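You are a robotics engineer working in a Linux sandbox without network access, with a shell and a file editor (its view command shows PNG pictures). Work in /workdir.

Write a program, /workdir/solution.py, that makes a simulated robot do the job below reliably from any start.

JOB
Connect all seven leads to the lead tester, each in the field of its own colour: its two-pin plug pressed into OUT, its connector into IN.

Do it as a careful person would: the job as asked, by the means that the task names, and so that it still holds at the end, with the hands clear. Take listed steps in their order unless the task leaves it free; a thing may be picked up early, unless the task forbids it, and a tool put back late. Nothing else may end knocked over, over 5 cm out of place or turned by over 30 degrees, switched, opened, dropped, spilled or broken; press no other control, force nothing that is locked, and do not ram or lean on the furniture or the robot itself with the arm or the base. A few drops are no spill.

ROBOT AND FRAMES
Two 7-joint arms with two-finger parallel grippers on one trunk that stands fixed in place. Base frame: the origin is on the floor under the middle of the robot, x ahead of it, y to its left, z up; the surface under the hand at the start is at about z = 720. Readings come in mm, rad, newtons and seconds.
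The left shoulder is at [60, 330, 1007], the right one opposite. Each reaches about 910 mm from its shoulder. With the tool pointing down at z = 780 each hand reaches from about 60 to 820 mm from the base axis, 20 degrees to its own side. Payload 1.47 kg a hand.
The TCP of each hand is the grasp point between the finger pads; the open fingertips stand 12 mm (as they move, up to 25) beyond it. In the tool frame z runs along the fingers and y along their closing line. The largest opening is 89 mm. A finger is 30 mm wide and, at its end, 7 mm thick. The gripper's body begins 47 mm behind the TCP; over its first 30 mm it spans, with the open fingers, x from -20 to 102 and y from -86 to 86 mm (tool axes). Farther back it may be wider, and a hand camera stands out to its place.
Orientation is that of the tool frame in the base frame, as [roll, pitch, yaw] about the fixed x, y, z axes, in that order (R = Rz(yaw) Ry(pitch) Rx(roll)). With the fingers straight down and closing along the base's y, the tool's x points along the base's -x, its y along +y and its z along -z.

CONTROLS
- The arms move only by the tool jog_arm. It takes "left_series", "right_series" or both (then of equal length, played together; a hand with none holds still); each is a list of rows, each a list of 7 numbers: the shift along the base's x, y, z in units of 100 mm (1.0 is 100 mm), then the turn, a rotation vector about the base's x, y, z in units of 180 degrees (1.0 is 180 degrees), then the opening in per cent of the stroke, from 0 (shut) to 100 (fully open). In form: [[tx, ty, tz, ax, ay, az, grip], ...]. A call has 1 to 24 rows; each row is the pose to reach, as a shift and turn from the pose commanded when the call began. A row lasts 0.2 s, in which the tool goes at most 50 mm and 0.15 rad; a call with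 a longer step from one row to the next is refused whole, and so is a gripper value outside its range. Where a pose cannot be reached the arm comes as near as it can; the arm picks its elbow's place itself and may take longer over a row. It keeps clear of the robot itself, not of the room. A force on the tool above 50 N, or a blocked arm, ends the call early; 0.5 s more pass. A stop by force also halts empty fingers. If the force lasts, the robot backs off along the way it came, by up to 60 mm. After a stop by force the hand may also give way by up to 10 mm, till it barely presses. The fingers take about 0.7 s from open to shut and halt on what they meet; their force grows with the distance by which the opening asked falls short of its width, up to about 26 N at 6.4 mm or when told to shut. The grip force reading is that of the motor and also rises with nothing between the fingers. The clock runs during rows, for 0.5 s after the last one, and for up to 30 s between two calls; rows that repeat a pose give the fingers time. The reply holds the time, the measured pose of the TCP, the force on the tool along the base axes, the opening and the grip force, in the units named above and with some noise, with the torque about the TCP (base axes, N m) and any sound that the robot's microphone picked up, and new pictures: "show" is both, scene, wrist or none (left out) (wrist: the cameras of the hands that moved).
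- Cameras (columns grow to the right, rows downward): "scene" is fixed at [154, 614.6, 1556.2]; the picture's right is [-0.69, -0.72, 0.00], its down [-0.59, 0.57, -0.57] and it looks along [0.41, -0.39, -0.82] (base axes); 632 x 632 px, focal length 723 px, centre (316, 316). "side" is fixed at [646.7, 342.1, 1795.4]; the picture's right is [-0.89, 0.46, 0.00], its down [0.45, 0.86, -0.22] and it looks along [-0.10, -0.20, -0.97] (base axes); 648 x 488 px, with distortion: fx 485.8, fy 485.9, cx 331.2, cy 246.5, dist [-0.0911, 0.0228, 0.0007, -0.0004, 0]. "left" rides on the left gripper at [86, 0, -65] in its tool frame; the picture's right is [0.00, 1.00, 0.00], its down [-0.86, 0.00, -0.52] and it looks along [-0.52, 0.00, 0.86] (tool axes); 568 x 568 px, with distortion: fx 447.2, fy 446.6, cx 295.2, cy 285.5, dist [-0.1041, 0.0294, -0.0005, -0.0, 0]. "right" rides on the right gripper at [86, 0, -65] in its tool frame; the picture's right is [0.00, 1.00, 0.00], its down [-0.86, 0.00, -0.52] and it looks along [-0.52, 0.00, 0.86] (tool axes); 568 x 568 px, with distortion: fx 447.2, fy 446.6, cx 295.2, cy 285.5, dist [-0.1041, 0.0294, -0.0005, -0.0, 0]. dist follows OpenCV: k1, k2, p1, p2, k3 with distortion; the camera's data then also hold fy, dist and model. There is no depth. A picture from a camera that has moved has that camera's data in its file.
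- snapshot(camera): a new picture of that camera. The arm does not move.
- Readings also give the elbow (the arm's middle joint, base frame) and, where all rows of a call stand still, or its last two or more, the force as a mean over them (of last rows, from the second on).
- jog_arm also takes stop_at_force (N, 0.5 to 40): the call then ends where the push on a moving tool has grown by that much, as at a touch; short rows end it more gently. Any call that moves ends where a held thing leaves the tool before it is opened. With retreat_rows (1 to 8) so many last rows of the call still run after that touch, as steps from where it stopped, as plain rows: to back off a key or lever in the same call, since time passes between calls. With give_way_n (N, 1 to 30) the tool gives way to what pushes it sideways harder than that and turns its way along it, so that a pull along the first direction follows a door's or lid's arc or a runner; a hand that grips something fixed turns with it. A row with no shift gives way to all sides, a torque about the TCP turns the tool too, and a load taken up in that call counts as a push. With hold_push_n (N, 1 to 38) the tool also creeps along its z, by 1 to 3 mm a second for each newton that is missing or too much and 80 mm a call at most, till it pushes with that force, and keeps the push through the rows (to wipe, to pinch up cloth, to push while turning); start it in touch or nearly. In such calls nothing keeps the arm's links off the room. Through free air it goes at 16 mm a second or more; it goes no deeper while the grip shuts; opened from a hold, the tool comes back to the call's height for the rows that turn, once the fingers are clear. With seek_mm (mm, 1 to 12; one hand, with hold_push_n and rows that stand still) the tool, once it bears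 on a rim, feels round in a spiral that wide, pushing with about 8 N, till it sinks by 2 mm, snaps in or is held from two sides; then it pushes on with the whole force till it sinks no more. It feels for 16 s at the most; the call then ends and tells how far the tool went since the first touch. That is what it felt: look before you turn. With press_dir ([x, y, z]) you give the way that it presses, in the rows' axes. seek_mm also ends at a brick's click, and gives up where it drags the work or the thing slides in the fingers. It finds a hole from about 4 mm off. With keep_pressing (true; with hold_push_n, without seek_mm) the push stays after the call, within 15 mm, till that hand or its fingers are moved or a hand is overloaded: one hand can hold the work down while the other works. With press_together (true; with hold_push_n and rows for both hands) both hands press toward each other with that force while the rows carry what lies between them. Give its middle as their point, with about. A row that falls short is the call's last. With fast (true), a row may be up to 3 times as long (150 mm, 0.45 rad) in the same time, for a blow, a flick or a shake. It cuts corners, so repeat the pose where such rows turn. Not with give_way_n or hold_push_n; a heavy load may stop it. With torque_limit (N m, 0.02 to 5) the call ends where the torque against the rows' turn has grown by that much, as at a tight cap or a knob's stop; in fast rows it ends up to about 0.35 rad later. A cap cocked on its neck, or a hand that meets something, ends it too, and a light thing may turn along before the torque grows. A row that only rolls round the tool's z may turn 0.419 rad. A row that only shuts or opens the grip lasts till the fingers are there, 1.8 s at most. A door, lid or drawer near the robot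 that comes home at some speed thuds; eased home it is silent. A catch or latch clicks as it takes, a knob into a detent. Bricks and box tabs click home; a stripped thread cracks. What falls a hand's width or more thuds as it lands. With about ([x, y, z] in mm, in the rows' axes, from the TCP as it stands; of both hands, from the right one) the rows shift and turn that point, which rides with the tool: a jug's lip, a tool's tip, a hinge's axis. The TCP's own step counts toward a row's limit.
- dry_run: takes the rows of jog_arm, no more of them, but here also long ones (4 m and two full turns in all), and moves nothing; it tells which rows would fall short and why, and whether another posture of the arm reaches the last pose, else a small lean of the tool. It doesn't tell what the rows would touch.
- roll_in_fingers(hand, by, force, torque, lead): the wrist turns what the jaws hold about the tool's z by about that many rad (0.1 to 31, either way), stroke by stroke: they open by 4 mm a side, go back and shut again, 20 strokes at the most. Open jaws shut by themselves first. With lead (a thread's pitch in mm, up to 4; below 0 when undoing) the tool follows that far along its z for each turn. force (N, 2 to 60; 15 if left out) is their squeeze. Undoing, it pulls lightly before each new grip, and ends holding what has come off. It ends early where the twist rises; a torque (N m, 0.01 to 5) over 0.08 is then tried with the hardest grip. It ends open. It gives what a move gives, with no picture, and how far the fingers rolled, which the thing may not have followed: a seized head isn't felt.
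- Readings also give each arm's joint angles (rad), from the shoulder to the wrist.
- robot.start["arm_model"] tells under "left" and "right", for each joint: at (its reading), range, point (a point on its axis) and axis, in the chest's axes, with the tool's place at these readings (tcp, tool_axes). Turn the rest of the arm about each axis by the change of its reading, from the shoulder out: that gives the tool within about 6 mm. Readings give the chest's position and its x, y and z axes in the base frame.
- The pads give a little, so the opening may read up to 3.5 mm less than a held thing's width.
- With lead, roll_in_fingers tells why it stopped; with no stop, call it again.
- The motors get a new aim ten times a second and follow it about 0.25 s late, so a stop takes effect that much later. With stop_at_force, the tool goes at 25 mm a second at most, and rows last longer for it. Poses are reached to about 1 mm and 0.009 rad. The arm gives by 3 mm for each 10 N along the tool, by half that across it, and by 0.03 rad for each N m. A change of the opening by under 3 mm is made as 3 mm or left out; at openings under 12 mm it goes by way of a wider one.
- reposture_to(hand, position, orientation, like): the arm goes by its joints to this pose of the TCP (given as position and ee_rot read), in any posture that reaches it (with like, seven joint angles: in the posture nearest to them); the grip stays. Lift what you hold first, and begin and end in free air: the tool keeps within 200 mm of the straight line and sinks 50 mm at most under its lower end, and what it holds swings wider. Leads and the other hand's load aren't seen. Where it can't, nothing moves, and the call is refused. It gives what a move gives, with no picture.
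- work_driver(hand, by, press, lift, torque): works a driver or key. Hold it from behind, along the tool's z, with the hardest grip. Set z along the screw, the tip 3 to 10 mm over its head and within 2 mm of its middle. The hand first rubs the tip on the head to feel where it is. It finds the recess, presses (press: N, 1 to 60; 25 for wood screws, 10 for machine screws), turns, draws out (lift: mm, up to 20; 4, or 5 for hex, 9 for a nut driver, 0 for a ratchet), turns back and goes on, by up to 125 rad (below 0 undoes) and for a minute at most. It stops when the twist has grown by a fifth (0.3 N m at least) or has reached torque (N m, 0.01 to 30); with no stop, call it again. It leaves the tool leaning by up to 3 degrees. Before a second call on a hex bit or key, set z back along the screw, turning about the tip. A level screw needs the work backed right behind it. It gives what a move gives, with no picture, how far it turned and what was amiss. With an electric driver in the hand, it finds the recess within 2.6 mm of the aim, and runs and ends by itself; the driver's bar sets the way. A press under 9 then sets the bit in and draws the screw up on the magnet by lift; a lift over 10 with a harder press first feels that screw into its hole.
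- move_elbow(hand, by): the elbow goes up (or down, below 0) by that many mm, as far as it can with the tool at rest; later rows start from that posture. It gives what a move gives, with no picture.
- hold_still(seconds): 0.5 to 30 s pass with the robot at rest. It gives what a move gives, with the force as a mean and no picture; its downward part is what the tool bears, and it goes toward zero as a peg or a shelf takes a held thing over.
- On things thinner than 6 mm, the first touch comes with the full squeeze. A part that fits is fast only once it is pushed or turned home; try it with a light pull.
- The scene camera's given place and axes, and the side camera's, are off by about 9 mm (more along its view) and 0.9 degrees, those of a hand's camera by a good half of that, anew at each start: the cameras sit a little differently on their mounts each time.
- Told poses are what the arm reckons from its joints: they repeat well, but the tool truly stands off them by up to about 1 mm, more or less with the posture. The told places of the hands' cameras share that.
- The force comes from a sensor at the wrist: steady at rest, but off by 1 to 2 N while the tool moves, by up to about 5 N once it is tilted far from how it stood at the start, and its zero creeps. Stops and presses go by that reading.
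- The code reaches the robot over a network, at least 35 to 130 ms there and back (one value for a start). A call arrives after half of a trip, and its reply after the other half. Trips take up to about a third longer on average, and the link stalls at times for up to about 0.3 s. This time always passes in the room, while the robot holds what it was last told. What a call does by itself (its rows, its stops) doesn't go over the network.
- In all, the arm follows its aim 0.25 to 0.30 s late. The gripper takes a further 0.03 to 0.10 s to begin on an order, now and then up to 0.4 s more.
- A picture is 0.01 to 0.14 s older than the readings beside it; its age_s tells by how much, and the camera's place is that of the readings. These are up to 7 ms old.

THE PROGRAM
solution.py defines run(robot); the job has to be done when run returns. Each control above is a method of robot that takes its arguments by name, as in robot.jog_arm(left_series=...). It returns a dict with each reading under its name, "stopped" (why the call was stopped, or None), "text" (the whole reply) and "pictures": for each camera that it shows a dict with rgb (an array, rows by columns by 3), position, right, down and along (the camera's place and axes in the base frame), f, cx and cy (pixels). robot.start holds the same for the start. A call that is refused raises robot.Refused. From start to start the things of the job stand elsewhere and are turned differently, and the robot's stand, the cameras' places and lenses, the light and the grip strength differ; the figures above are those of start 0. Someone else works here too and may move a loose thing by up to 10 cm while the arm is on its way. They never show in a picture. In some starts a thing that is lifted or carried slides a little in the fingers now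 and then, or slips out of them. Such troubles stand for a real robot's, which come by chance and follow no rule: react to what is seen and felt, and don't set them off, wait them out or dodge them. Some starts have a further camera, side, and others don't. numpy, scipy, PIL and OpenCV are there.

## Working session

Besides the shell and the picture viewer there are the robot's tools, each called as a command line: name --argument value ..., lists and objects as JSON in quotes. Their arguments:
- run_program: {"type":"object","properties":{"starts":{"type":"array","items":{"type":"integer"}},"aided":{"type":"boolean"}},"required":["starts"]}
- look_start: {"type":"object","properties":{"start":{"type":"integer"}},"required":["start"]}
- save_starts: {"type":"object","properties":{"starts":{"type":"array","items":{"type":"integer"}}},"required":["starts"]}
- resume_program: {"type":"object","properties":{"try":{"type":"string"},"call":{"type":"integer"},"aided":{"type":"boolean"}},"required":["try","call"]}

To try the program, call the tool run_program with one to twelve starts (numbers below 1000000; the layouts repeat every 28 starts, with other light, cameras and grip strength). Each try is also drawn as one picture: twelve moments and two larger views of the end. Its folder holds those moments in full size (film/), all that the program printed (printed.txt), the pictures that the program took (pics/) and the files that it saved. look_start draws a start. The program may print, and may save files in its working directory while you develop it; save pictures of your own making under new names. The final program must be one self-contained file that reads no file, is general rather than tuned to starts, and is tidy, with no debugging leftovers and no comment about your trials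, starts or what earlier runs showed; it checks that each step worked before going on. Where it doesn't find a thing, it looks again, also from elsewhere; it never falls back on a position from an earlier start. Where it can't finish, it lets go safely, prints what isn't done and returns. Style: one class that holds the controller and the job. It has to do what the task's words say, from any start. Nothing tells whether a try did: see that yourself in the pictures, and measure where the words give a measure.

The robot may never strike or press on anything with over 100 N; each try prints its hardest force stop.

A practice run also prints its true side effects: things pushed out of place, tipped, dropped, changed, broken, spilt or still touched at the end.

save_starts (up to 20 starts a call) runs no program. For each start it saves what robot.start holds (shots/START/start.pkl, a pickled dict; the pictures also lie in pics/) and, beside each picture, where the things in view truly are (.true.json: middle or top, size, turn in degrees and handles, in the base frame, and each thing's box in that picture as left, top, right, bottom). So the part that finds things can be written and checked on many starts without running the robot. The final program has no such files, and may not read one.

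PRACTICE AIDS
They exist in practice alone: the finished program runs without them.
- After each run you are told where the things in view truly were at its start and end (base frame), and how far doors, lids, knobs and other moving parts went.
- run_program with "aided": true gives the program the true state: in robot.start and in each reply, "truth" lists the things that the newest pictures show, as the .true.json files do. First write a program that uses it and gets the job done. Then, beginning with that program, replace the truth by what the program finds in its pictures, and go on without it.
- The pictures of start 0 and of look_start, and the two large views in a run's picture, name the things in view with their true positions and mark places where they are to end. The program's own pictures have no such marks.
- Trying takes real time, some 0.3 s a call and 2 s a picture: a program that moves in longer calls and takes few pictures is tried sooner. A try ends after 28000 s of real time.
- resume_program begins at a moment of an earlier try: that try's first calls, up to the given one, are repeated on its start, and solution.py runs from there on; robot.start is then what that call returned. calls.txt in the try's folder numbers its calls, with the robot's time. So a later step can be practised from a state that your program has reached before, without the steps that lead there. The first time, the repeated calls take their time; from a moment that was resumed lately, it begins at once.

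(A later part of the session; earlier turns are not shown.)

```bash
cd /workdir && cat src/b_tester.py src/e_see.py src/f_room.py src/g_grips.py
```

```text
# ---------------------------------------------------------------- the tester
# Its frame lies on its top at the middle field's OUT: x away from the IN row, y along the row.

FIELDS = ('grey', 'green', 'brown', 'blue', 'white', 'red', 'black')
FIELD_PAINT = {'grey': (150, 150, 152), 'green': (50, 135, 70), 'brown': (110, 62, 42), 'blue': (50, 95, 180),
               'white': (235, 235, 230), 'red': (195, 45, 42), 'black': (42, 42, 45)}
PITCH = 48.0
IN_ROW = -56.0
PIN_OFFSET = 9.5
TESTER_HEIGHT = 55.0
TESTER_NEAR, TESTER_FAR, TESTER_END = -82.0, 34.0, 178.0


def socket_place(colour, kind):
    return np.array([0.0 if kind == 'plug' else IN_ROW, PITCH * (FIELDS.index(colour) - 3), 0.0])


def opening_places():
    """Middles of the 21 openings: per field the two holes of OUT, then IN."""
    return np.array([socket_place(colour, kind) + side * PIN_OFFSET * Y for colour in FIELDS
                     for kind, side in (('plug', -1), ('plug', 1), ('connector', 0))])


OPENINGS = opening_places()


def panel_picture(points):
    """Colours of the tester's top at points of its frame."""
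    x, y = points[..., 0], points[..., 1]
    index = np.clip(np.round(y / PITCH) + 3, 0, 6).astype(int)
    side = np.abs(y - PITCH * (index - 3))
    out = np.full(x.shape + (3,), 205.0, np.float32)
    field = (side < 21.5) & (x > -75) & (x < 18.5)
    out[field] = np.array([FIELD_PAINT[c] for c in FIELDS])[index[field]]
    out[((side < 17) & (np.abs(x) < 10)) | ((side < 14) & (np.abs(x - IN_ROW) < 9))] = 215
    out[(np.hypot(side - PIN_OFFSET, x) < 2.65) | ((side < 9) & (np.abs(x - IN_ROW) < 4.75))] = 30
    return out


def contrast(rgb):
    """Brightness and two colour differences, on a logarithmic scale."""
    r, g, b = np.moveaxis(np.log(rgb.astype(np.float32) + 12), -1, 0)
    return np.stack([(r + g + b) / 3, r - g, b - (r + g) / 2], -1)


def find_tester(views, step=3.0):
    """Rough pose of the tester and how well its panel matches (up to 1)."""
    plane = grid(250, 980, -480, 640, step) + Z * (TABLE + TESTER_HEIGHT)
    top, weight = np.zeros(plane.shape, np.float32), np.zeros(plane.shape[:2], np.float32)
    for view in views:
        pixels = project(view['pose'], plane)
        seen = open_sight(view, pixels) / np.linalg.norm(plane - view['pose'][:3, 3], axis=-1).astype(np.float32)
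        better = seen > weight
        top[better] = sample(contrast(cv2.GaussianBlur(view['rgb'], (0, 0), 1.2)), pixels)[better]
        weight = np.maximum(weight, seen)
    top[weight == 0] = np.median(top[weight > 0], axis=0)
    top -= cv2.GaussianBlur(top, (0, 0), 30 / step)
    patch = grid(-150, 150, -201, 201, step)
    middle = X * (TESTER_NEAR + TESTER_FAR) / 2
    best = (-1.0, None)
    for yaw in np.radians(np.arange(-40, 41, 2.0)):
        local = patch @ turn(Z * yaw) + middle
        mask = ((np.abs(local[..., 0] - middle[0]) < 54) & (np.abs(local[..., 1]) < 174)).astype(np.float32)
        model = cv2.GaussianBlur(contrast(panel_picture(local)), (0, 0), 0.6)
        model = (model - model[mask > 0].mean(0)) * mask[..., None]
        power = cv2.matchTemplate((top ** 2).sum(-1), mask, cv2.TM_CCORR)
        score = cv2.matchTemplate(top, model, cv2.TM_CCORR) / np.sqrt((power + 20) * (model ** 2).sum())
        at, height = peak(score)
        if height > best[0]:
            place = plane[0, 0] - patch[0, 0] + np.append(at * step, 0)
            best = (height, pose(place, turn(Z * yaw)) @ pose(-middle))
    return best[1], best[0]


def panel_shows(view, tester):
    """Does a view show the panel at a pose, rather than beside it or not at all?"""
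    points = grid(-80, 32, -176, 176, 2)
    colours, model, scores = contrast(view['rgb']), contrast(panel_picture(points)), []
    for shift in (0 * X, 7 * Y, -7 * Y, *np.outer((-50, -25, -7, 7, 25, 50), X)):
        pixels = project(view['pose'], apply(tester, points + shift))
        shown = open_sight(view, pixels)
        a, b = (c[shown] - c[shown].sum(0) / (shown.sum() + 1) for c in (sample(colours, pixels), model))
        scores.append((a * b).sum() / np.sqrt((a * a).sum() * (b * b).sum() + 100))
    return scores[0] >= max(0.3, *scores)


def opening_template(half_x, half_y, step, is_pocket):
    fine = grid(-half_x - step * 0.375, half_x + step * 0.375, -half_y - step * 0.375, half_y + step * 0.375, step / 4)
    x, y = fine[..., 0], fine[..., 1]
    dark = (np.abs(x) < 4.75) & (np.abs(y) < 9) if is_pocket else np.hypot(x, y) < 2.65
    return cv2.GaussianBlur(cv2.resize(1 - dark.astype(np.float32), None, fx=0.25, fy=0.25,
                                       interpolation=cv2.INTER_AREA), (0, 0), 0.5 / step)


def see_openings(view, tester, reach):
    """Indices and pixels of the openings that show unhidden within reach (mm) of where they are expected."""
    step = 0.25
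    grey = cv2.cvtColor(view['rgb'], cv2.COLOR_RGB2GRAY).astype(np.float32)
    found = {}
    for is_pocket, half_x, half_y in ((False, 5.5, 5.5), (True, 7.5, 12.0)):
        template = opening_template(half_x, half_y, step, is_pocket)
        patch = grid(-half_x - reach, half_x + reach, -half_y - reach, half_y + reach, step)
        for index, place in enumerate(OPENINGS):
            if (index % 3 == 2) != is_pocket:
                continue
            corners = project(view['pose'], apply(tester, place + grid(-6, 6, -6, 6, 12)))
            if not open_sight(view, corners).all():
                continue
            image = sample(grey, project(view['pose'], apply(tester, place + patch)))
            at, height = peak(cv2.matchTemplate(image, template, cv2.TM_CCOEFF_NORMED))
            offset = np.append(at * step - reach, 0)
            if height > 0.85 and np.abs(offset).max() < reach - step:
                found[index] = project(view['pose'], apply(tester, place + offset))
    order = sorted(found)
    return np.array(order, int), np.array([found[k] for k in order]).reshape(-1, 2)


def fit_tester(view, tester, indices, pixels, freedom):
    """The tester's pose that explains the seen openings; freedom: how far each of its 6 values may stray."""
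    def misfit(six):
        moved = tester @ small_move(six * freedom)
        return np.append((project(view['pose'], apply(moved, OPENINGS[indices])) - pixels).ravel() / 0.3, six)
    fit = least_squares(misfit, np.zeros(6), loss='soft_l1')
    errors = np.linalg.norm(fit.fun[:-6].reshape(-1, 2), axis=1) * 0.3
    return tester @ small_move(fit.x * freedom), errors


def track_tester(view, tester, reach=8.0):
    """The tester's pose in one view and the openings that agree with it, or None."""
    for reach, freedom in ((reach, (9, 9, 2, 0.005, 0.005, 0.04)), (2.5, (3, 3, 3, 0.01, 0.01, 0.02))):
        indices, pixels = see_openings(view, tester, reach)
        if len(indices) < 3:
            return None
        tester, errors = fit_tester(view, tester, indices, pixels, np.array(freedom))
    good = errors < 1.5
    return (tester, indices[good], pixels[good]) if good.sum() >= 3 else None


def calibrate(sightings, tester):
    """Fit the cameras' mounts and the tester's pose to sightings: (view, indices, pixels)."""
    mount_spread = np.array([5, 5, 5, 0.01, 0.01, 0.01])
    arm_spread = np.array([0.4, 0.4, 0.4, 0.001, 0.001, 0.001])

    def unpack(values):
        found = flat_pose(*(tester[:2, 3] + values[:2]), TABLE + TESTER_HEIGHT + values[2] * 3,
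                          yaw_of(tester) + values[3] * 0.01)
        return found, {hand: small_move(values[4 + 6 * k:10 + 6 * k] * mount_spread) for k, hand in enumerate(HANDS)}

    def misfit(values):
        found, mounts = unpack(values)
        out = [values[2:3], values[4:]]
        for (view, indices, pixels), stray in zip(sightings, values[16:].reshape(-1, 6)):
            camera = view['told'] @ mounts[view['hand']] @ small_move(stray * arm_spread)
            out.append((project(camera, apply(found, OPENINGS[indices])) - pixels).ravel() / 0.3)
        return np.concatenate(out)

    return unpack(least_squares(misfit, np.zeros(16 + 6 * len(sightings)), loss='soft_l1', f_scale=2.0).x)



# ---------------------------------------------------------------- seeing the leads
# Colours are taken relative to the bare table beside them: mean contrast() and the spread of its brightness.

TABLE_TINT = np.array([-0.45, -0.10, -0.01])
TINTS = {'grey': (-0.05, 0.10, 0.08, 0.20), 'green': (-0.45, -0.42, -0.08, 0.22), 'brown': (-0.55, 0.36, -0.22, 0.22),
         'blue': (-0.21, -0.25, 0.70, 0.22), 'white': (0.52, 0.08, 0.05, 0.16), 'red': (-0.37, 1.00, -0.46, 0.22),
         'black': (-0.85, 0.09, 0.08, 0.20), 'brass': (0.0, 0.24, -0.48, 0.35),
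         'table': (0.0, 0.0, 0.0, 0.14), 'shadow': (-0.38, 0.0, 0.0, 0.22), 'sunlit': (0.35, 0.03, -0.07, 0.22),
         'casing': (-0.35, -0.16, 0.30, 0.30)}
DAYLIGHT = np.array([0.0, -0.022, 0.06])
# What a lead's plastic may pass for in a sheen or in shade, and how much that counts for it.
KIN = {'black': {'grey': 0.4}, 'grey': {'white': 0.1, 'black': -0.2}, 'white': {'grey': 0.2}, 'green': {},
       'brown': {'red': 0.1, 'black': -0.2}, 'red': {'brown': 0.2}, 'blue': {}}


def panel_white(view, tester):
    """Samples of contrast() on the plain rim of the tester's top."""
    pixels = project(view['pose'], apply(tester, grid(-79, 28, -120, 120, 1)[::107, ::48]))
    return list(sample(contrast(view['rgb']), pixels)[open_sight(view, pixels)])


def cast_on_tester(view, tester):
    """For each pixel the depth at which it meets the tester (huge if it misses), and that point in its frame."""
    camera = (inverse(tester) @ view['pose']).astype(np.float32)
    rays = cv2.transform(RAYS, camera[:3, :3])
    rays[rays == 0] = 1e-9
    low, high = ((np.float32(corner) - camera[:3, 3]) / rays for corner in
                 ((TESTER_NEAR - 1, -TESTER_END - 1, -TESTER_HEIGHT), (TESTER_FAR + 1, TESTER_END + 1, 0)))
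    enter, leave = np.minimum(low, high).max(-1), np.maximum(low, high).min(-1)
    depth = np.where((enter < leave) & (enter > 0), enter, np.float32(9999))
    return depth, camera[:3, 3] + rays * depth[..., None]


def table_shade(colours, bare, white):
    """The colour that the table has, or would have, at each pixel."""
    small, bare = (cv2.resize(a, None, fx=0.125, fy=0.125, interpolation=cv2.INTER_AREA)
                   for a in (colours, bare.astype(np.float32)))
    shade = np.zeros_like(small) + (white + TABLE_TINT).astype(np.float32)
    for blur, spread in ((14, (0.5, 0.06, 0.1)), (7, (0.3, 0.04, 0.07)), (4, (0.18, 0.03, 0.05))):
        weight = (bare * np.exp(-0.5 * (((small - shade) / spread) ** 2).sum(-1))).astype(np.float32)[..., None]
        shade = ((cv2.GaussianBlur(small * weight, (0, 0), blur) + 0.01 * shade)
                 / (cv2.GaussianBlur(weight, (0, 0), blur)[..., None] + 0.01))
    return cv2.resize(shade, (SIZE, SIZE))


def unlikeness(tint, name):
    """Squared distance of each pixel's tint from a material's, in units of its spread."""
    *mean, spread = TINTS[name]
    hue = np.array([0, mean[1], mean[2]])
    cover = (np.diag([spread, 0.025, 0.03]) ** 2 + np.diag([0, 1, 1]) * (0.08 ** 2 * hue @ hue)
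             + 0.05 * np.outer(hue, hue) + np.outer(DAYLIGHT, DAYLIGHT))
    whiten = np.linalg.cholesky(np.linalg.inv(cover)).T
    return cv2.transform(cv2.transform(tint, np.c_[whiten, -whiten @ mean]) ** 2, np.ones((1, 3)))


def classify(view, tester, white):
    """Adds to a view each pixel's material, how sure that is, and where the tester shows."""
    smooth = cv2.GaussianBlur(view['rgb'].astype(np.float32), (0, 0), 0.9)
    colours = contrast(smooth)
    view['depth'], view['hit'] = cast_on_tester(view, tester)
    tint = colours - table_shade(colours, (view['blind'] == 0) & (view['depth'] > 9000), white)
    apart = {name: unlikeness(tint, name) for name in TINTS}
    apart['white'] -= np.clip((smooth[..., 1] - 205) / 3, 0, 8) * (tint[..., 0] > 0.15)
    table = np.stack([*apart.values(), np.full((SIZE, SIZE), 14, np.float32)])
    best, second = np.partition(table, 1, axis=0)[:2]
    view['evidence'] = {name: np.clip((np.where(apart[name] == best, second, best) - apart[name]) * 20, -100, 100)
                        .astype(np.int8) for name in (*FIELDS, 'brass')}
    view['bare'] = ((np.minimum(np.minimum(apart['table'], apart['shadow']), apart['sunlit']) == best)
                    & (colours[..., 1] < white[1]))
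    return view


def sight(view, colour, known=()):
    """Two maps from -1 to 1 (0: can't tell): does a pixel show this lead's plastic, and does it show brass?

    Known parts, given as (kind, pose), are blanked out."""
    plastic, brass = (view['evidence'][name].astype(np.float32) / 100 for name in (colour, 'brass'))
    brass = np.maximum(brass, np.minimum(plastic, -0.01))
    for name, worth in KIN[colour].items():
        plastic = np.where(view['evidence'][name] > -20, np.maximum(plastic, worth), plastic)
    own_field = np.abs(view['hit'][..., 1] - socket_place(colour, 'plug')[1]) < 24
    alike = (view['depth'] < 9000) & (view['hit'][..., 2] > -4) & (own_field | (colour in ('white', 'grey')))
    maps = np.stack([np.where(alike, np.minimum(plastic, 0.1), plastic), brass], -1)
    for kind, part in known:
        maps[cv2.dilate(covered(view, *part_blocks(kind, part)), np.ones((5, 5), np.uint8)) > 0] = -0.3
    maps[view['blind'] > 0] = 0
    return {'view': view, 'maps': maps, 'matrix': LENS @ inverse(view['pose'])[:3], 'eye': view['pose'][:3, 3]}


def sights_of(sights, place):
    """The sights that show a place, less the pixels in which the tester stands before it."""
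    out = []
    for s in sights:
        u, v, depth = s['matrix'] @ np.append(place, 1)
        if depth > 40 and -15 < min(u, v) / depth and max(u, v) / depth < SIZE + 15:
            out.append(dict(s, maps=s['maps'] * (s['view']['depth'] > depth - 25)[..., None], scale=FOCUS / depth))
    return out


def softened(sights, blur):
    return [dict(s, maps=cv2.GaussianBlur(s['maps'], (0, 0), blur * s['scale'])) for s in sights]


def look_up(maps, homogeneous):
    depth = np.maximum(homogeneous[..., 2, :], 1.0)
    return cv2.remap(maps, homogeneous[..., 0, :] / depth, homogeneous[..., 1, :] / depth, cv2.INTER_LINEAR)


def pose_scores(sights, skin, poses):
    """The evidence (mm2) within the part's outline, summed over the sights, for each of many poses."""
    points, areas, brass = skin
    corners = np.vstack([points.T, np.ones(len(points))]).astype(np.float32)
    facets = np.vstack([areas.T, -(points * areas).sum(1)]).astype(np.float32)
    total = np.zeros(len(poses))
    for s in sights:
        eye = np.einsum('nji,nj->ni', poses[:, :3, :3], s['eye'] - poses[:, :3, 3])
        shown = np.maximum(np.c_[eye, np.ones(len(eye))].astype(np.float32) @ facets, 0)
        values = look_up(s['maps'], ((s['matrix'] @ poses).astype(np.float32).reshape(-1, 4) @ corners)
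                         .reshape(len(poses), 3, -1))
        total += (shown * np.where(brass, 1.5 * values[..., 1], values[..., 0])).sum(1) / np.linalg.norm(eye, axis=1)
    bottom = (poses[:, 2].astype(np.float32) @ corners).min(1)
    return total - 8.0 * len(sights) * np.maximum(TABLE - 1 - bottom, 0) ** 2


def many_moves(sixes):
    out = np.tile(np.eye(4), (len(sixes), 1, 1))
    out[:, :3, :3], out[:, :3, 3] = Rotation.from_rotvec(sixes[:, 3:]).as_matrix(), sixes[:, :3]
    return out


def climb(sights, skin, part, spread, rounds, count, stiffness=0.0):
    """Score and pose of the best fit near a pose, by a random search that narrows; spread is in the part's frame."""
    random = np.random.default_rng(0)
    mean, shape = np.zeros(6), np.eye(6)
    for _ in range(rounds):
        half = random.standard_normal((count // 2, 6)) @ np.linalg.cholesky(shape).T
        tries = mean + np.vstack([half, -half])
        scores = pose_scores(sights, skin, part @ many_moves(tries * spread)) - stiffness * (tries ** 2).sum(1)
        best = tries[np.argsort(-scores)[:count // 6]]
        shape = 0.3 * shape + 0.7 * (best - mean).T @ (best - mean) / len(best) + 1e-6 * np.eye(6)
        mean = best.mean(0)
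    part = part @ small_move(mean * spread)
    return pose_scores(sights, skin, part[None])[0], part


def likeness(sights, kind, part):
    """How well a pose explains the pictures: up to 1, high where the outline is filled and stands free."""
    sums, counts = np.zeros(3), np.zeros(3)
    blocks = list(zip(part_blocks(kind, part), PIECES[kind]))
    for s in sights:
        body, pins = (covered(s['view'], *(block for block, piece in blocks if piece[3] == made_of)) > 0
                      for made_of in ('plastic', 'brass'))
        away = cv2.distanceTransform((~(body | pins)).astype(np.uint8), cv2.DIST_L2, 3)
        ring = (away > 1.5 * s['scale']) & (away < 5 * s['scale'])
        for k, values in enumerate((s['maps'][body, 0], -s['maps'][ring, 0], s['maps'][pins & ~body, 1])):
            sums[k] += values.sum()
            counts[k] += np.count_nonzero(values)
    fill, free, pins = sums / (counts + 30)
    return min(fill, fill / 2 + free - 0.5) + (0.4 * min(pins - 0.3, 0) if kind == 'plug' else 0)


def lumps(sights, places, count):
    """Those of the places at which the sights show a lump of the lead's colour."""
    votes, seen = np.zeros(len(places)), np.zeros(len(places))
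    corners = np.pad(np.vstack([places.T, np.ones(len(places))]), ((0, 0), (0, -len(places) % 1000)), mode='edge')
    for s in sights:
        known = (s['maps'][..., 0] != 0).astype(np.float32)
        scale = FOCUS / max(1.2 * (s['eye'][2] - TABLE), 180)
        inner, outer = (cv2.GaussianBlur(s['maps'][..., 0] + known, (0, 0), 5.5 * scale),
                        cv2.blur(s['maps'][..., 0] + known, (int(90 * scale),) * 2))
        at = (s['matrix'] @ corners).astype(np.float32)
        lump, known, depth = look_up(np.stack([inner - outer, known, s['view']['depth']], -1),
                                     at.reshape(3, -1, 1000).swapaxes(0, 1)).reshape(-1, 3)[:len(places)].T
        known = known * (depth > at[2, :len(places)] - 5)
        votes += lump * known
        seen += known
    votes, found = votes / (seen + 0.7), []
    while len(found) < count and votes.max() > 0.15:
        found.append(places[np.argmax(votes)])
        votes[np.linalg.norm(places - found[-1], axis=1) < 24] = 0
    return found


def fit_part(sights, kind, place, lying):
    """The best pose of a part near a place: lying flat on the table, or turned in any way."""
    sights = sights_of(sights, place)
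    freedom = np.array([1, 1, 0, 0, 0, 1]) if lying else np.ones(6)
    sixes = np.c_[np.random.default_rng(0).normal(0, 3, (1200, 3)), Rotation.random(1200, random_state=0).as_rotvec()]
    if lying:
        place, sixes[:, 5] = np.append(place[:2], TABLE + LYING[kind]), np.linspace(0, 2 * np.pi, len(sixes))
    seeds = pose(place) @ many_moves(sixes[::4 if lying else 1] * freedom) @ pose(X * 4)
    soft = softened(sights, 2.0)
    seeds = list(seeds[np.argsort(-pose_scores(soft, SKINS[kind][0], seeds))[:3 if lying else 9]])
    seeds += [part @ pose(-8 * X, turn(Z * np.pi)) for part in seeds[:2]]
    fits = [climb(soft, SKINS[kind][0], part, freedom * (3, 3, 3, 0.4, 0.2, 0.2), 5, 60) for part in seeds]
    seeds = [part for _, part in sorted(fits, key=lambda fit: -fit[0])[:2 if lying else 3]]
    seeds += [] if lying else [rolled(seeds[0], degrees) for degrees in (45, 90, 135)]
    sharp = softened(sights, 0.8)
    score, part = max((climb(sharp, SKINS[kind][1], part, freedom * (1, 1, 1, 0.15, 0.06, 0.06), 5 if lying else 9, 72)
                       for part in seeds), key=lambda fit: fit[0])
    return {'pose': part, 'score': score, 'lying': lying, 'likeness': likeness(sights, kind, part)}


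def fit_anyhow(sights, kind, place):
    """The best pose of a part near a place; it is taken to lie flat unless another pose fits clearly better."""
    flat, free = (fit_part(sights, kind, place, lying) for lying in (True, False))
    return flat if flat['score'] > 0.95 * free['score'] else free


# ---------------------------------------------------------------- the room
# An obstacle is a block: (pose of its middle, half sizes).

def block(frame, x0, x1, y0, y1, z0, z1):
    low, high = np.array([(x0, y0, z0), (x1, y1, z1)], float)
    return frame @ pose((low + high) / 2), (high - low) / 2


def packed(blocks):
    return np.array([inverse(frame)[:3] for frame, _ in blocks]), np.array([half for _, half in blocks])


def clearance(balls, obstacles):
    """The least distance between balls and packed blocks; below 0 where they cut."""
    frames, halves = obstacles
    beyond = np.abs(frames[:, :, :3] @ balls[:, :3].T + frames[:, :, 3:]) - halves[..., None]
    return (np.sqrt((np.maximum(beyond, 0) ** 2).sum(1)) + np.minimum(beyond.max(1), 0) - balls[:, 3]).min()


def walls(left):
    """The table, the wall on its left, the shelf over its far side and the robot's mast."""
    return [block(np.eye(4), *sides) for sides in (
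        (-200, 1500, -1500, 1500, 0, TABLE), (-500, 1500, left, 1500, 0, 2500),
        (700, 1500, -1500, 1500, 1340, 2500), (-200, -20, -70, 70, 0, 1800))]


def map_table(views, tester, parts, step=5.0):
    """The table's near edge, its left edge, and blocks round the other things that stand on it."""
    plane = grid(100, 1150, -800, 900, step) + Z * TABLE
    bare, seen = np.zeros((2,) + plane.shape[:2], bool)
    for view in views:
        pixels = project(view['pose'], plane)
        shown = open_sight(view, pixels) & (sample(view['depth'], pixels) > 9000)
        bare |= shown & (sample(view['bare'].astype(np.uint8), pixels) > 0)
        seen |= shown
    _, pieces, stats, _ = cv2.connectedComponentsWithStats(cv2.erode(bare.astype(np.uint8), np.ones((3, 3))), connectivity=4)
    x, y = plane[pieces == 1 + np.argmax(stats[1:, 4])][:, :2].T
    near, far, left = np.percentile(x, 0.2), np.percentile(x, 99.8), np.percentile(y[x > 350], 99.7)
    rest = seen & ~bare & (plane[..., 0] > near + 20) & (plane[..., 0] < far - 20) & (plane[..., 1] < left - 20)
    local = apply(inverse(tester), plane)
    rest &= (np.abs(local[..., 0] + 24) > 90) | (np.abs(local[..., 1]) > TESTER_END + 30)
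    for part in parts:
        rest &= np.linalg.norm(plane - part[:3, 3], axis=-1) > 45
    rest = cv2.morphologyEx(rest.astype(np.uint8), cv2.MORPH_OPEN, np.ones((4, 4)))
    things = []
    for outline in cv2.findContours(rest, cv2.RETR_EXTERNAL, cv2.CHAIN_APPROX_SIMPLE)[0]:
        points = plane[outline[:, 0, 1], outline[:, 0, 0], :2].astype(np.float32)
        middle, sides, degrees = cv2.minAreaRect(points)
        a, b = np.array(sides) / 2 + 8
        things.append(block(flat_pose(*middle, TABLE, np.radians(degrees)), -a, a, -b, b, 0, min(20 + 1.4 * min(a, b), 220)))
    return near, left, things


# ---------------------------------------------------------------- grips and routes
# A grip is the tool's pose in the part's frame. The fingers slant in from the cord's end of a part, so that the hand
# clears the table where the part lies and the tester where it stands upright.

FINGER_FRONT = {'plug': 7.0, 'connector': 8.5}
SEATED = {'plug': 10.0, 'connector': 12.0}
HANGING = TABLE + 370
LANDINGS = ((-210, 190), (-230, 110), (-230, 40))
# Kinds of grip, the best first. In degrees: the slant, the hand's place round the part (0: over its broad face),
# and the hand's turn about its own axis (0: the camera is on the tip's side).
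SEATING_GRIPS = {'plug': [(60, 0, 0), (52, 0, 0), (44, 0, 0)],
                 'connector': [(45, 0, 0), (55, 0, 0), (36, 0, 0), (65, 0, 0), (28, 0, 0),
                               (56, 90, 0), (56, -90, 0), (66, 90, 0), (66, -90, 0)]}
MOVING_GRIPS = [(slant, round_part, spin) for round_part in (0, 90) for slant, spin in
                ((0, 0), (0, 180), (20, 0), (-20, 180), (40, 0), (20, 180), (-20, 0), (58, 0), (40, 180))]


def slanted_grip(slant, front, depth, gap):
    """Fingers at a slant to the part; they end at x = front, and their lowest corners lie at z = depth."""
    x, z = X * np.cos(slant) + Z * np.sin(slant), X * np.sin(slant) - Z * np.cos(slant)
    end = X * (front - 15 * x[0]) + Z * (depth + 15 * abs(x[2]))
    return pose(end - tip_length(gap) * z, np.c_[x, np.cross(z, x), z])


def rolled(part, degrees):
    return part @ pose(axes=turn(X * np.radians(degrees)))


def spun(frame, degrees):
    return frame @ pose(axes=turn(Z * np.radians(degrees)))


def upright(tester, colour, kind, height):
    """The pose of a part that stands over its socket at a height, its upper face toward the robot."""
    return tester @ pose(socket_place(colour, kind) + Z * height, np.c_[-Z, -Y, -X])


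def part_block(kind, part):
    return block(part, -30, TIP[kind], -WIDTH[kind] / 2, WIDTH[kind] / 2, -LYING[kind], LYING[kind])


def room_for_fingers(pick, width, obstacles):
    return min(clearance(hand_at(pick, gap), obstacles) for gap in (width, width + 14))


def way_in(pick, reach):
    """The pose from which the open fingers come down round a part."""
    return shifted(pick, unit(Z - pick[:3, 1] * pick[2, 1]) * reach)


def turning_route(places, first, last, long_way):
    """Poses through places, with the fingers down and the camera's heading going evenly from first to last."""
    change = (last - first + np.pi) % (2 * np.pi) - np.pi
    change -= long_way * np.sign(change) * 2 * np.pi
    places = even_points(np.array(places), 80)
    return [pose(place, facing(first + change * share)) for place, share in zip(places, np.linspace(0, 1, len(places)))]
```

```bash
cd /workdir && cat dev/e11.py dev/xdev.py dev/trace.py dev/why.py dev/mk.sh dev/last.sh dev/lib.py dev/k6.py dev/k7.py dev/full.py dev/vm.py dev/vw.py dev/sum.py; ls runs
```

```text
def scene(j,name):
    r=j.robot.snapshot(camera='scene')['pictures']['scene']['rgb']; pickle.dump({'rgb':cv2.resize(r,(640,640))},open(f'v{j.robot.n:03d}_s.pkl','wb'))
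def fetch(j,c,A):
    end=(c,'plug'); j._colour=c
    for plan in j.picks(end,j.loose[end],SEATING_GRIPS['plug'],(0,),(0,),12):
        if plan['hand']!=A: continue
        for route in j.hanging_routes(A,plan['pick'],station(A)[:3,3],SIDE[A]*np.radians(140)):
            whole=j.completed(end,plan,route+[station(A)],[(upright(j.tester,*end,60)@plan['grip'],28)])
            if whole: break
        if whole: break
    pick=j.aim(end,whole); j.take(whole,pick); j.loose.pop((c,'connector'),None)
    j.held[A]=dict(whole,end=end); j.go(A,*whole['route'],step=35)
def station(hand,y=40): return pose((350,y+SIDE[hand]*40,TABLE+350),facing(SIDE[hand]*np.radians(125),-0.26))
def airtake(j,end,B,A):
    s=SIDE[B]; place=j.tool(A)[:3,3]+(25,s*65,-285); vs=[]
    for h in (170,115):
        h=s*np.radians(h); ax=facing(h,np.radians(-28))
        goal=pose(place-ax@(CAMERA+300*np.array([-0.37,0,0.93])),ax)
        assert j.visit(B,goal); vs.append(j.look(B))
    f=j.best_fits(vs,end,box_points(90,90,-50,60,5)+place,2)[0]; part=f['pose']; log(brief(f))
    want=np.array([-0.5,s*0.85,0]); part=max(part,rolled(part,180),key=lambda p:p[:3,2]@want)
    w=WIDTH[end[1]]; sl=SEATING_GRIPS[end[1]][0][0]
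    grip=slanted_grip(np.radians(sl),FINGER_FRONT[end[1]],-LYING[end[1]]-2,w)
    j.openings[B]=w+30
    for roll in (0,15,-15,30,-30):
        pick=rolled(part,roll)@grip; C1=shifted(rolled(upright(j.tester,*end,TIP['connector']+45),s*20)@grip,j.tester[:3,:3]@(-80,s*200,0))
        ok=next(j.ways(B,pick@pose(-70*Z),[([pick],w+30,packed(j.solids(B))),([C1,upright(j.tester,*end,60)@grip],w,packed(j.room))]),None)
        log('roll',roll,P(pick),ok and ok[1])
        if ok and ok[1] is None: break
    j.go(B,*ok[0])
    j.go(B,pick,step=20); j.look(B); j.go(B,opening=0); j.held[B]={'hand':B,'grip':grip,'width':w,'end':end}; j.look(B)
def both(j,c,Pl,Cn):
    s=SIDE[Pl]; T=j.tester; R=T[:3,:3]
    pg,cg=j.held[Pl]['grip'],j.held[Cn]['grip']
    def st(p,q): return [p,q] if Pl=='left' else [q,p]
    P1=shifted(upright(T,c,'plug',TIP['plug']+70)@pg,R@(-120,0,0))
    C1=shifted(rolled(upright(T,c,'connector',TIP['connector']+45),-s*20)@cg,R@(-80,-s*200,0))
    P2=shifted(upright(T,c,'plug',TIP['plug']+40)@pg,R@(-25,0,0))
    stages=[st(P1,C1),st(P2,C1)]
    log('rehearse',rehearse_together([j.chains[h] for h in HANDS],[j.joints(h) for h in HANDS],[28,28],stages,j.solids(None)))
    j.go_together(stages,step=30)
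    j.look(Cn)
    ok=j.press_in((c,'plug'),j.held[Pl]); j.seated.add((c,'plug'))
    j.go(Pl,opening=36); j.go(Pl,j.tool(Pl)@pose(-60*Z),step=20); del j.held[Pl]
    j.go(Pl,shifted(j.tool(Pl),(-60,s*120,60)),opening=OPEN); j.park(Pl)
    over=upright(T,c,'connector',TIP['connector']+40)@cg
    j.go(Cn,shifted(over,R@(-60,0,0)),shifted(over,R@(-25,0,0)),step=30)
    ok=j.press_in((c,'connector'),j.held[Cn]); j.seated.add((c,'connector'))
    j.go(Cn,opening=29); j.go(Cn,j.tool(Cn)@pose(-60*Z),step=20); del j.held[Cn]
    j.go(Cn,raised(j.chains[Cn],j.tool(Cn),OPEN),opening=OPEN)
    j.view_of(Cn,apply(T,(-20,0,60)),R@(0.5,0,-1),380); j.park(Cn); scene(j,0)
def run(robot):
    j=resumed(robot,'016_start0',36); j.held={}
    try:
        for c,A in (('blue','left'),('white','right'),('green','left'),('black','right'),('red','left')):
            B=other(A); keep(j); fetch(j,c,A); airtake(j,(c,'connector'),B,A); both(j,c,A,B)
    except Exception: log(traceback.format_exc())
    keep(j)

import time,pickle,builtins,traceback,os
_log=open('log.txt','w')
np.set_printoptions(precision=1,suppress=True,linewidth=250)
def log(*a): builtins.print(*a,file=_log,flush=True)
def P(T): return f"{T[:3,3]} x={np.round(T[:3,0]*100).astype(int)} z={np.round(T[:3,2]*100).astype(int)}"
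def brief(a):
    if isinstance(a,np.ndarray) and a.shape==(4,4): return '<'+P(a)+'>'
    if isinstance(a,dict):
        if 'likeness' in a: return f"fit(like={a['likeness']:.2f} score={a['score']:.0f} lying={a['lying']} {P(a['pose'])})"
        return 'view' if 'rgb' in a else a['hand'] if 'pick' not in a else 'plan('+a['hand']+' pick '+P(a['pick'])+' grip '+P(a['grip'])+f" w={a['width']} cost={a['cost']:.1f}"+(' place '+str(a['place']) if 'place' in a else '')+')'
    if isinstance(a,(list,tuple)):
        if len(a) and isinstance(a[0],dict) and 'rgb' in a[0]: return f'{len(a)}views'
        if len(a) and isinstance(a[0],tuple) and len(a[0])==3 and isinstance(a[0][0],list): return 'legs'
        return '('+','.join(map(brief,a))+')'
    if isinstance(a,float): return f'{a:.2f}'
    if isinstance(a,np.ndarray) and a.size>20: return 'array'
    return str(a)
class Spy:
    def __init__(s,robot,n=0): s.r=robot; s.n=n; s.start=robot.start; s.Refused=robot.Refused; s.truth={}; s.t0=time.time()
    def __getattr__(s,name):
        def call(**kw):
            t=time.time(); s.n+=1
            try: r=getattr(s.r,name)(**kw)
            except s.r.Refused as e: log(f'#{s.n} {name} REFUSED {e}'); raise
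            if r.get('truth'): s.truth={x['name']:x for x in r['truth']}
            h=kw.get('hand') or ('left' if 'left_series' in kw else 'right' if 'right_series' in kw else None)
            if h and name!='dry_run':
                extra=[l for l in r['text'].split('\n') if not l.startswith(('left','right','chest','time_s'))]
                log(f"    #{s.n} {name[:3]} {h[0]} n={len(kw.get(h+'_series',[]))} t={r['time_s']:.0f} real={time.time()-t:.1f}/{time.time()-s.t0:.0f} p={r[h+'_position']} F={r[h+'_ft_force']} gap={r[h+'_finger_gap']} q={r[h+'_joint angles']}",*extra)
            return r
        return call
def traced(cls,*names):
    for name in names:
        def wrap(f,name=name):
            def g(s,*a,**k):
                log(f'>{name}',*map(brief,a)); t=time.time()
                try: r=f(s,*a,**k)
                except Setback as e: log(f'<{name} SETBACK {e}'); raise
                if r is not None: log(f'<{name}',brief(r),f'[{time.time()-t:.1f}s]')
                return r
            return g
        if hasattr(cls,name): setattr(cls,name,wrap(getattr(cls,name)))
_look=LeadJob.look
def look(s,hand):
    v=_look(s,hand); n=s.robot.n
    pickle.dump({**{k:v[k] for k in ('rgb','outside','told','pose','hand','tool','gap')},'truth':list(s.robot.truth.values()),'tester':s.tester,'white':s.whites.get(hand)},open(f'v{n:03d}_{hand[0]}.pkl','wb'))
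    c=getattr(s,'_colour',None)
    log(f'    #{n} look {hand}',*[f"{k}:{t['centre']} yaw {t['yaw']} tilt {t.get('tilt')}" for k in ('plug','connector') for t in [s.robot.truth.get(f'{c} lead {k}')] if t])
    return v
LeadJob.look=look
SKIP=('robot','now','chains','recent')
def keep(s): pickle.dump({k:v for k,v in vars(s).items() if k not in SKIP},open(f'state{s.robot.n:03d}.pkl','wb')); log(f'STATE {s.robot.n}')
_put=LeadJob.advance
def advance(s,colour):
    s._colour=colour; keep(s); return _put(s,colour)
LeadJob.advance=advance
_fa=fit_anyhow
def fit_anyhow(*a):
    r=_fa(*a); log('      anyhow',len(a[0]),a[1],a[2],brief(r)); return r
exec(open('/workdir/dev/trace.py').read())
def resumed(robot,d,n):
    j=LeadJob(Spy(robot,n)); vars(j).update(pickle.load(open(f'/workdir/runs/{d}/state{n:03d}.pkl','rb')))
    j.recent={}; j.chains={h:arm_chain(pickle.load(open(f"/workdir/shots/{int(d.split('start')[1])%28}/start.pkl",'rb')) if 'arm_model' not in robot.start else robot.start,h) for h in HANDS}
    return j
def stock(j):
    log('tester',P(j.tester),{h:brief(m) for h,m in j.mounts.items()})
    for e,p in j.loose.items(): log(e,P(p))
traced(LeadJob,'locate','aim','press_in','advance','take_stock')
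traced(LeadJob,'inspect')
def print(*a): log('PRINT',*a)
WHY=[]
def rehearse(chain, joints, legs):
    start = arm_at(chain, joints)[0]
    for li,(targets, gap, obstacles) in enumerate(legs):
        for si,goal in enumerate(steps(start, targets)):
            before = joints
            joints, at, links = follow(chain, joints, goal)
            if not has_arrived(chain, joints, at, goal): WHY.append(f'leg{li}.{si} reach {goal[:3,3].round()} q={joints.round(2).tolist()} err={np.abs(at-goal)[:3].max():.1f}'); return None
            if np.abs(joints - before).max() > 0.5: WHY.append(f'leg{li}.{si} jump {goal[:3,3].round()} q={joints.round(2).tolist()}'); return None
            balls=np.vstack([hand_at(goal, gap), link_balls(*links)])
            if clearance(balls, obstacles) < 0:
                k=int(np.argmin([clearance(balls,(obstacles[0][i:i+1],obstacles[1][i:i+1])) for i in range(len(obstacles[0]))]))
                b=int(np.argmin([clearance(balls[i:i+1],(obstacles[0][k:k+1],obstacles[1][k:k+1])) for i in range(len(balls))]))
                F=obstacles[0][k]; WHY.append(f'leg{li}.{si} touch {goal[:3,3].round()} block{k} at {(-F[:,:3].T@F[:,3]).round()} half {obstacles[1][k].round()} ball{b}/{len(balls)} {balls[b].round()} by {clearance(balls, obstacles):.1f}'); return None
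        start = targets[-1]
    WHY.append('ok')
    return joints
cat src/[a-m]*.py dev/xdev.py $1 > solution.py
d=$(ls -dt runs/* | head -1); echo $d; cut -c1-${W:-230} $d/log.txt | grep -v "${X:-xxxx}" | tail -${N:-100}; python3 dev/vw.py $d "$@"
import pickle,glob,sys,os,json
for f in sorted(glob.glob('/workdir/src/[a-m]*.py')): exec(compile(open(f).read(),f,'exec'))
sys.path.insert(0,'/workdir/dev')
from mont import mont
CAMT=pose([86,0,-65],np.array([[0,1,0],[-0.8572,0,-0.515],[-0.515,0,0.8572]]).T)
def startview(s,h):
    d=pickle.load(open(f'/workdir/shots/{s}/start.pkl','rb'))
    return make_view(d['pictures'][h],h,pose(d[h+'_position'],Rotation.from_euler('xyz',d[h+'_ee_rot']).as_matrix()),d[h+'_finger_gap'],np.eye(4))
def convert(v,m):
    if 'dist' not in v: return mounted(v,m)
    t=v['told']; p={'rgb':v['rgb'],'position':t[:3,3],'right':t[:3,0],'down':t[:3,1],'along':t[:3,2],'f':v['f'][0],'fy':v['f'][1],'cx':v['c'][0],'cy':v['c'][1],'dist':v['dist']}
    w=make_view(p,v['hand'],v['tool'],v['gap'],m); w['truth']=v.get('truth'); w['name']=v['name']; return w
def save(f,rgb): cv2.imwrite(f,np.ascontiguousarray(rgb[...,::-1]))
np.set_printoptions(precision=2,suppress=True,linewidth=200)
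def loadrun(d,cal=None):
    T,m=pickle.load(open((cal or d)+'/cal.pkl','rb')); vs=[]
    for f in sorted(glob.glob(d+'/v*.pkl')):
        v=pickle.load(open(f,'rb')); v['name']=os.path.basename(f)[:-4]
        if v['hand'] in HANDS: vs.append(convert(v,m[v['hand']]))
    return T,vs
def truthpose(v,colour,kind):
    tr={t['name']:t for t in v['truth']}
    t=tr.get(f'{colour} lead {kind}')
    if t is None: return None
    a=np.radians(t['yaw']+90); d=np.array([np.cos(a),np.sin(a),0])
    if d@(np.array(t['centre'])-tr[colour+' lead']['centre'])<0: a+=np.pi
    return flat_pose(t['centre'][0],t['centre'][1],720+LYING[kind],a)
def partmask(v,T,kind,k=1,org=(0,0),shape=None):
    m=np.zeros(shape or (640*k,640*k),np.uint8)
    for sec,sq,off,mat in PIECES[kind]:
        for a,b in zip(sec[:-1],sec[1:]):
            an=np.linspace(0,2*np.pi,33); r=np.stack([np.cos(an),np.sin(an)],1); r/=np.linalg.norm(r,sq,axis=1,keepdims=True)
            p=np.vstack([np.c_[np.full(33,s[0]),r[:,0]*s[1]+off,r[:,1]*s[2]] for s in (a,b)])
            px=(project(v['pose'],apply(T,p))-org+0.5)*k-0.5
            cv2.fillConvexPoly(m,cv2.convexHull(np.round(px).astype(np.int32)),2 if mat=='brass' else 1)
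    return m
def crop(v,T,kind,size=300,img=None,half=45,line=True):
    c=project(v['pose'],T[:3,3]); r=int(half*447/np.linalg.norm(T[:3,3]-v['pose'][:3,3])); k=4
    org=np.round(c-r); src=v['rgb'] if img is None else img
    im=cv2.warpAffine(src,np.array([[k,0,-org[0]*k+(k-1)/2],[0,k,-org[1]*k+(k-1)/2]]),(2*r*k,2*r*k),flags=cv2.INTER_CUBIC)
    if img is None: im=(255*(im/255.)**0.75).astype(np.uint8)
    if line:
        m=partmask(v,T,kind,k,org,im.shape[:2]); cs,_=cv2.findContours((m>0).astype(np.uint8),cv2.RETR_LIST,cv2.CHAIN_APPROX_NONE)
        cv2.drawContours(im,cs,-1,(255,255,0),max(1,int(2*r*k/size*0.8)))
    return cv2.resize(im,(size,size),interpolation=cv2.INTER_AREA)
def tiles(ims,cols,f='/workdir/view/a.png'):
    while len(ims)%cols: ims.append(np.zeros_like(ims[0]))
    save(f,np.vstack([np.hstack(ims[i:i+cols]) for i in range(0,len(ims),cols)]))
def prep(d,cal=None,calviews=slice(8,16)):
    T,vs=loadrun(d,cal); cv=loadrun(cal)[1] if cal else vs[calviews]
    for h in HANDS:
        w=np.median(sum([panel_white(v,T) for v in cv if v['hand']==h],[]),0)
        for v in vs:
            if v['hand']==h: v['white']=w
    return T,vs
PAL={'grey':(150,150,150),'green':(0,200,0),'brown':(140,70,20),'blue':(40,80,255),'white':(255,255,255),'red':(255,0,0),'black':(0,0,0)}
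def labels(v,T):
    out=np.zeros(v['rgb'].shape,np.float32)+(70,100,90)
    for c in FIELDS:
        e=sight(cl(v,T),c)['maps']; a=np.clip(e[...,:1]*0.5+0.5,0,1)*(e[...,:1]!=0); out=out*(1-a)+a*PAL[c]
    a=np.clip(e[...,1:],0,1); out=out*(1-a)+a*(255,220,0)
    return out.astype(np.uint8)
def perr(P,Q):
    D=inverse(Q)@P
    if D[2,2]<0: D=D@pose(axes=turn(X*np.pi))
    return np.r_[D[:3,3],np.degrees(turn_vector(D))]

def cl(v,T): return v if 'evidence' in v else classify(v,T,v['white'])
import sys; sys.path.insert(0,'dev')
from lib import *
st=pickle.load(open('shots/3/start.pkl','rb')); ch=arm_chain(st,'left')
T,p,a=arm_at(ch,np.array([-0.958, 0.71, 0.586, 2.039, 0.621, 1.094, -2.461])); print(a)
ims=[]
for s,cam in ((3,'side'),(0,'side'),(3,'scene'),(0,'scene')):
    st=pickle.load(open(f'shots/{s}/start.pkl','rb')); pic=st['pictures'].get(cam) or st['pictures']['scene']
    im=np.ascontiguousarray(pic['rgb']).copy(); R=np.array([pic[k] for k in ('right','down','along')])
    def pr(x):
        q=(np.atleast_2d(x)-pic['position'])@R.T
        K=np.array([[pic['f'],0,pic['cx']],[0,pic.get('fy',pic['f']),pic['cy']],[0,0,1]])
        return cv2.projectPoints(q,np.zeros(3),np.zeros(3),K,np.array(pic.get('dist',np.zeros(5)),float))[0][:,0],q[:,2]
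    for h in HANDS:
        ch=arm_chain(st,h); T,p,a=arm_at(ch,np.array(st[h+'_joint angles']))
        for b in link_balls(p):
            u,d=pr(b[:3])
            if d[0]>50 and np.abs(u).max()<2000: cv2.circle(im,tuple(u[0].astype(int)),int(b[3]*pic['f']/d[0]),(255,255,0),1)
        for k in (3,5):
            u,d=pr([p[k],p[k]+100*a[k],p[k]-100*a[k]]); u=np.clip(u,-3000,3000).astype(int)
            cv2.line(im,tuple(u[0]),tuple(u[1]),(255,0,0),2); cv2.line(im,tuple(u[0]),tuple(u[2]),(0,0,255),2)
    ims.append(cv2.resize(im,(640,int(640*im.shape[0]/im.shape[1]))))
ims=[np.pad(i,((0,640-len(i)),(0,0),(0,0))) for i in ims]
tiles(ims,2)
import sys; sys.path.insert(0,'dev')
from lib import *
T=pickle.load(open('dev/testers.pkl','rb')); del T[23]
st=pickle.load(open('shots/3/start.pkl','rb')); ch={h:arm_chain(st,h) for h in HANDS}
def need(t,c,k,h,sl): return stretch(ch[h],upright(t,c,k,SEATED[k])@slanted_grip(np.radians(sl),FINGER_FRONT[k],-LYING[k],WIDTH[k]))
for s,t in T.items():
    row=[]
    for c in FIELDS:
        row.append('/'.join(f"{max(need(t,c,'plug',h,52),need(t,c,'connector',other(h),45)):.0f}" for h in HANDS))
    print(s,' '.join(row))
def run(robot):
    j=LeadJob(Spy(robot))
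    try: j.run()
    except Exception: log(traceback.format_exc())
    keep(j); log('END',j.undone())
import sys; sys.path.insert(0,'/workdir/dev')
import pickle,glob,os,cv2,numpy as np
from mont import mont
cols,size=int(sys.argv[1]),int(sys.argv[2]); fs=[];names=[]
for a in sys.argv[3:]:
    if ':' in a: t,s=a.split(':'); d=f'/workdir/runs/{t}_start{s}'; allf=sorted(glob.glob(d+'/v*.pkl'),key=lambda f:int(os.path.basename(f)[1:].split('_')[0])); num=[int(os.path.basename(f)[1:].split('_')[0]) for f in allf]; continue
    if '-' in a: lo,hi=map(int,a.split('-')); sel=[f for f,n in zip(allf,num) if lo<=n<=hi]
    else: sel=[[f for f,n in zip(allf,num) if n<=int(a)][-1]]
    fs+=sel; names+=[s+':'+os.path.basename(f)[1:-4] for f in sel]
def im(f):
    a=pickle.load(open(f,'rb'))['rgb']; return (255*(a/255.)**0.8).astype(np.uint8)[...,::-1].copy()
cv2.imwrite('/workdir/view/a.png',mont([im(f) for f in fs],cols,size,names))
import sys; sys.path.insert(0,'/workdir/dev')
import pickle,glob,os,cv2
from mont import mont
d=sys.argv[1]; cols=int(sys.argv[2]); size=int(sys.argv[3])
fs=sorted(glob.glob(d+'/v*.pkl'))
if len(sys.argv)>4:
    sel=[]
    for a in sys.argv[4:]:
        if a[0].isdigit():
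            lo,hi=(a.split('-')+[a])[:2]; sel+=[f for f in fs if int(lo)<=int(os.path.basename(f)[1:].split('_')[0])<=int(hi)]
        else: sel+=[f for f in fs if a in os.path.basename(f)]
    fs=sel
import numpy as np
def im(f):
    a=pickle.load(open(f,'rb'))['rgb']; return (255*(a/255.)**0.8).astype(np.uint8)[...,::-1].copy()
cv2.imwrite('/workdir/view/a.png',mont([im(f) for f in fs],cols,size,[os.path.basename(f)[:-4] for f in fs]))
import sys,glob,re,os
for d in sorted(glob.glob(f'runs/{sys.argv[1]}_start*'),key=lambda d:int(d.split('start')[1])):
    if not os.path.exists(d+'/log.txt'): print(d,'no log'); continue
    L=open(d+'/log.txt').read().split('\n'); out=[]; n=0; last=''
    for l in L:
        m=re.match(r'\s+#(\d+) ',l)
        if m: n=int(m[1])
        m=re.search(r't=(\d+) real=\S+/(\d+)',l)
        if m: last=f'sim {m[1]} real {m[2]}'
        if l.startswith('>advance') and (not out or cur!=l): cur=l; out.append(' | '+l.split()[1])
        if l.startswith('>aim'): out.append(' '+l.split(',')[1][0]+l.split('plan(')[1][0].upper()+('m' if ' place ' in l else '')+('t' if re.search('w=1[45]',l) else ''))
        if l.startswith('PRINT') and 'lead:' in l: out.append(f' [{n}:'+l.split('lead: ')[1].replace('stopped in row','row')[:60]+']')
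        if 'first touch' in l and 'heard: snap' not in l: out.append(f' <nosnap {n}>')
        if 'heard:' in l and 'heard: snap' not in l: out.append(f" <{n} {l.split('heard: ')[1][:12]}>")
        if l.startswith('<press_in True'): out.append('+')
        if l.startswith('>inspect'): out.append(' INSPECT')
        if l.startswith('Traceback'): out.append(' CRASH')
        if l.startswith('END'): out.append(' '+l)
    s=''.join(out); s=re.sub(r'( \[\d+:the hands cannot get at it\]){2,}',r'\1*',s)
    print(d,last,n,'calls',s[:int(os.environ.get('W',1500))],'\n')
003_start0
004_start0
005_start0
005_start4
006_start0
007_start0
008_start11
008_start13
008_start26
008_start27
008_start5
008_start8
009_start0
010_start0
011_start0
012_start0
013_start0
014_start0
015_start0
016_start0
016_start1
016_start2
016_start3
017_start0
018_start0
019_start0
020_start0
```

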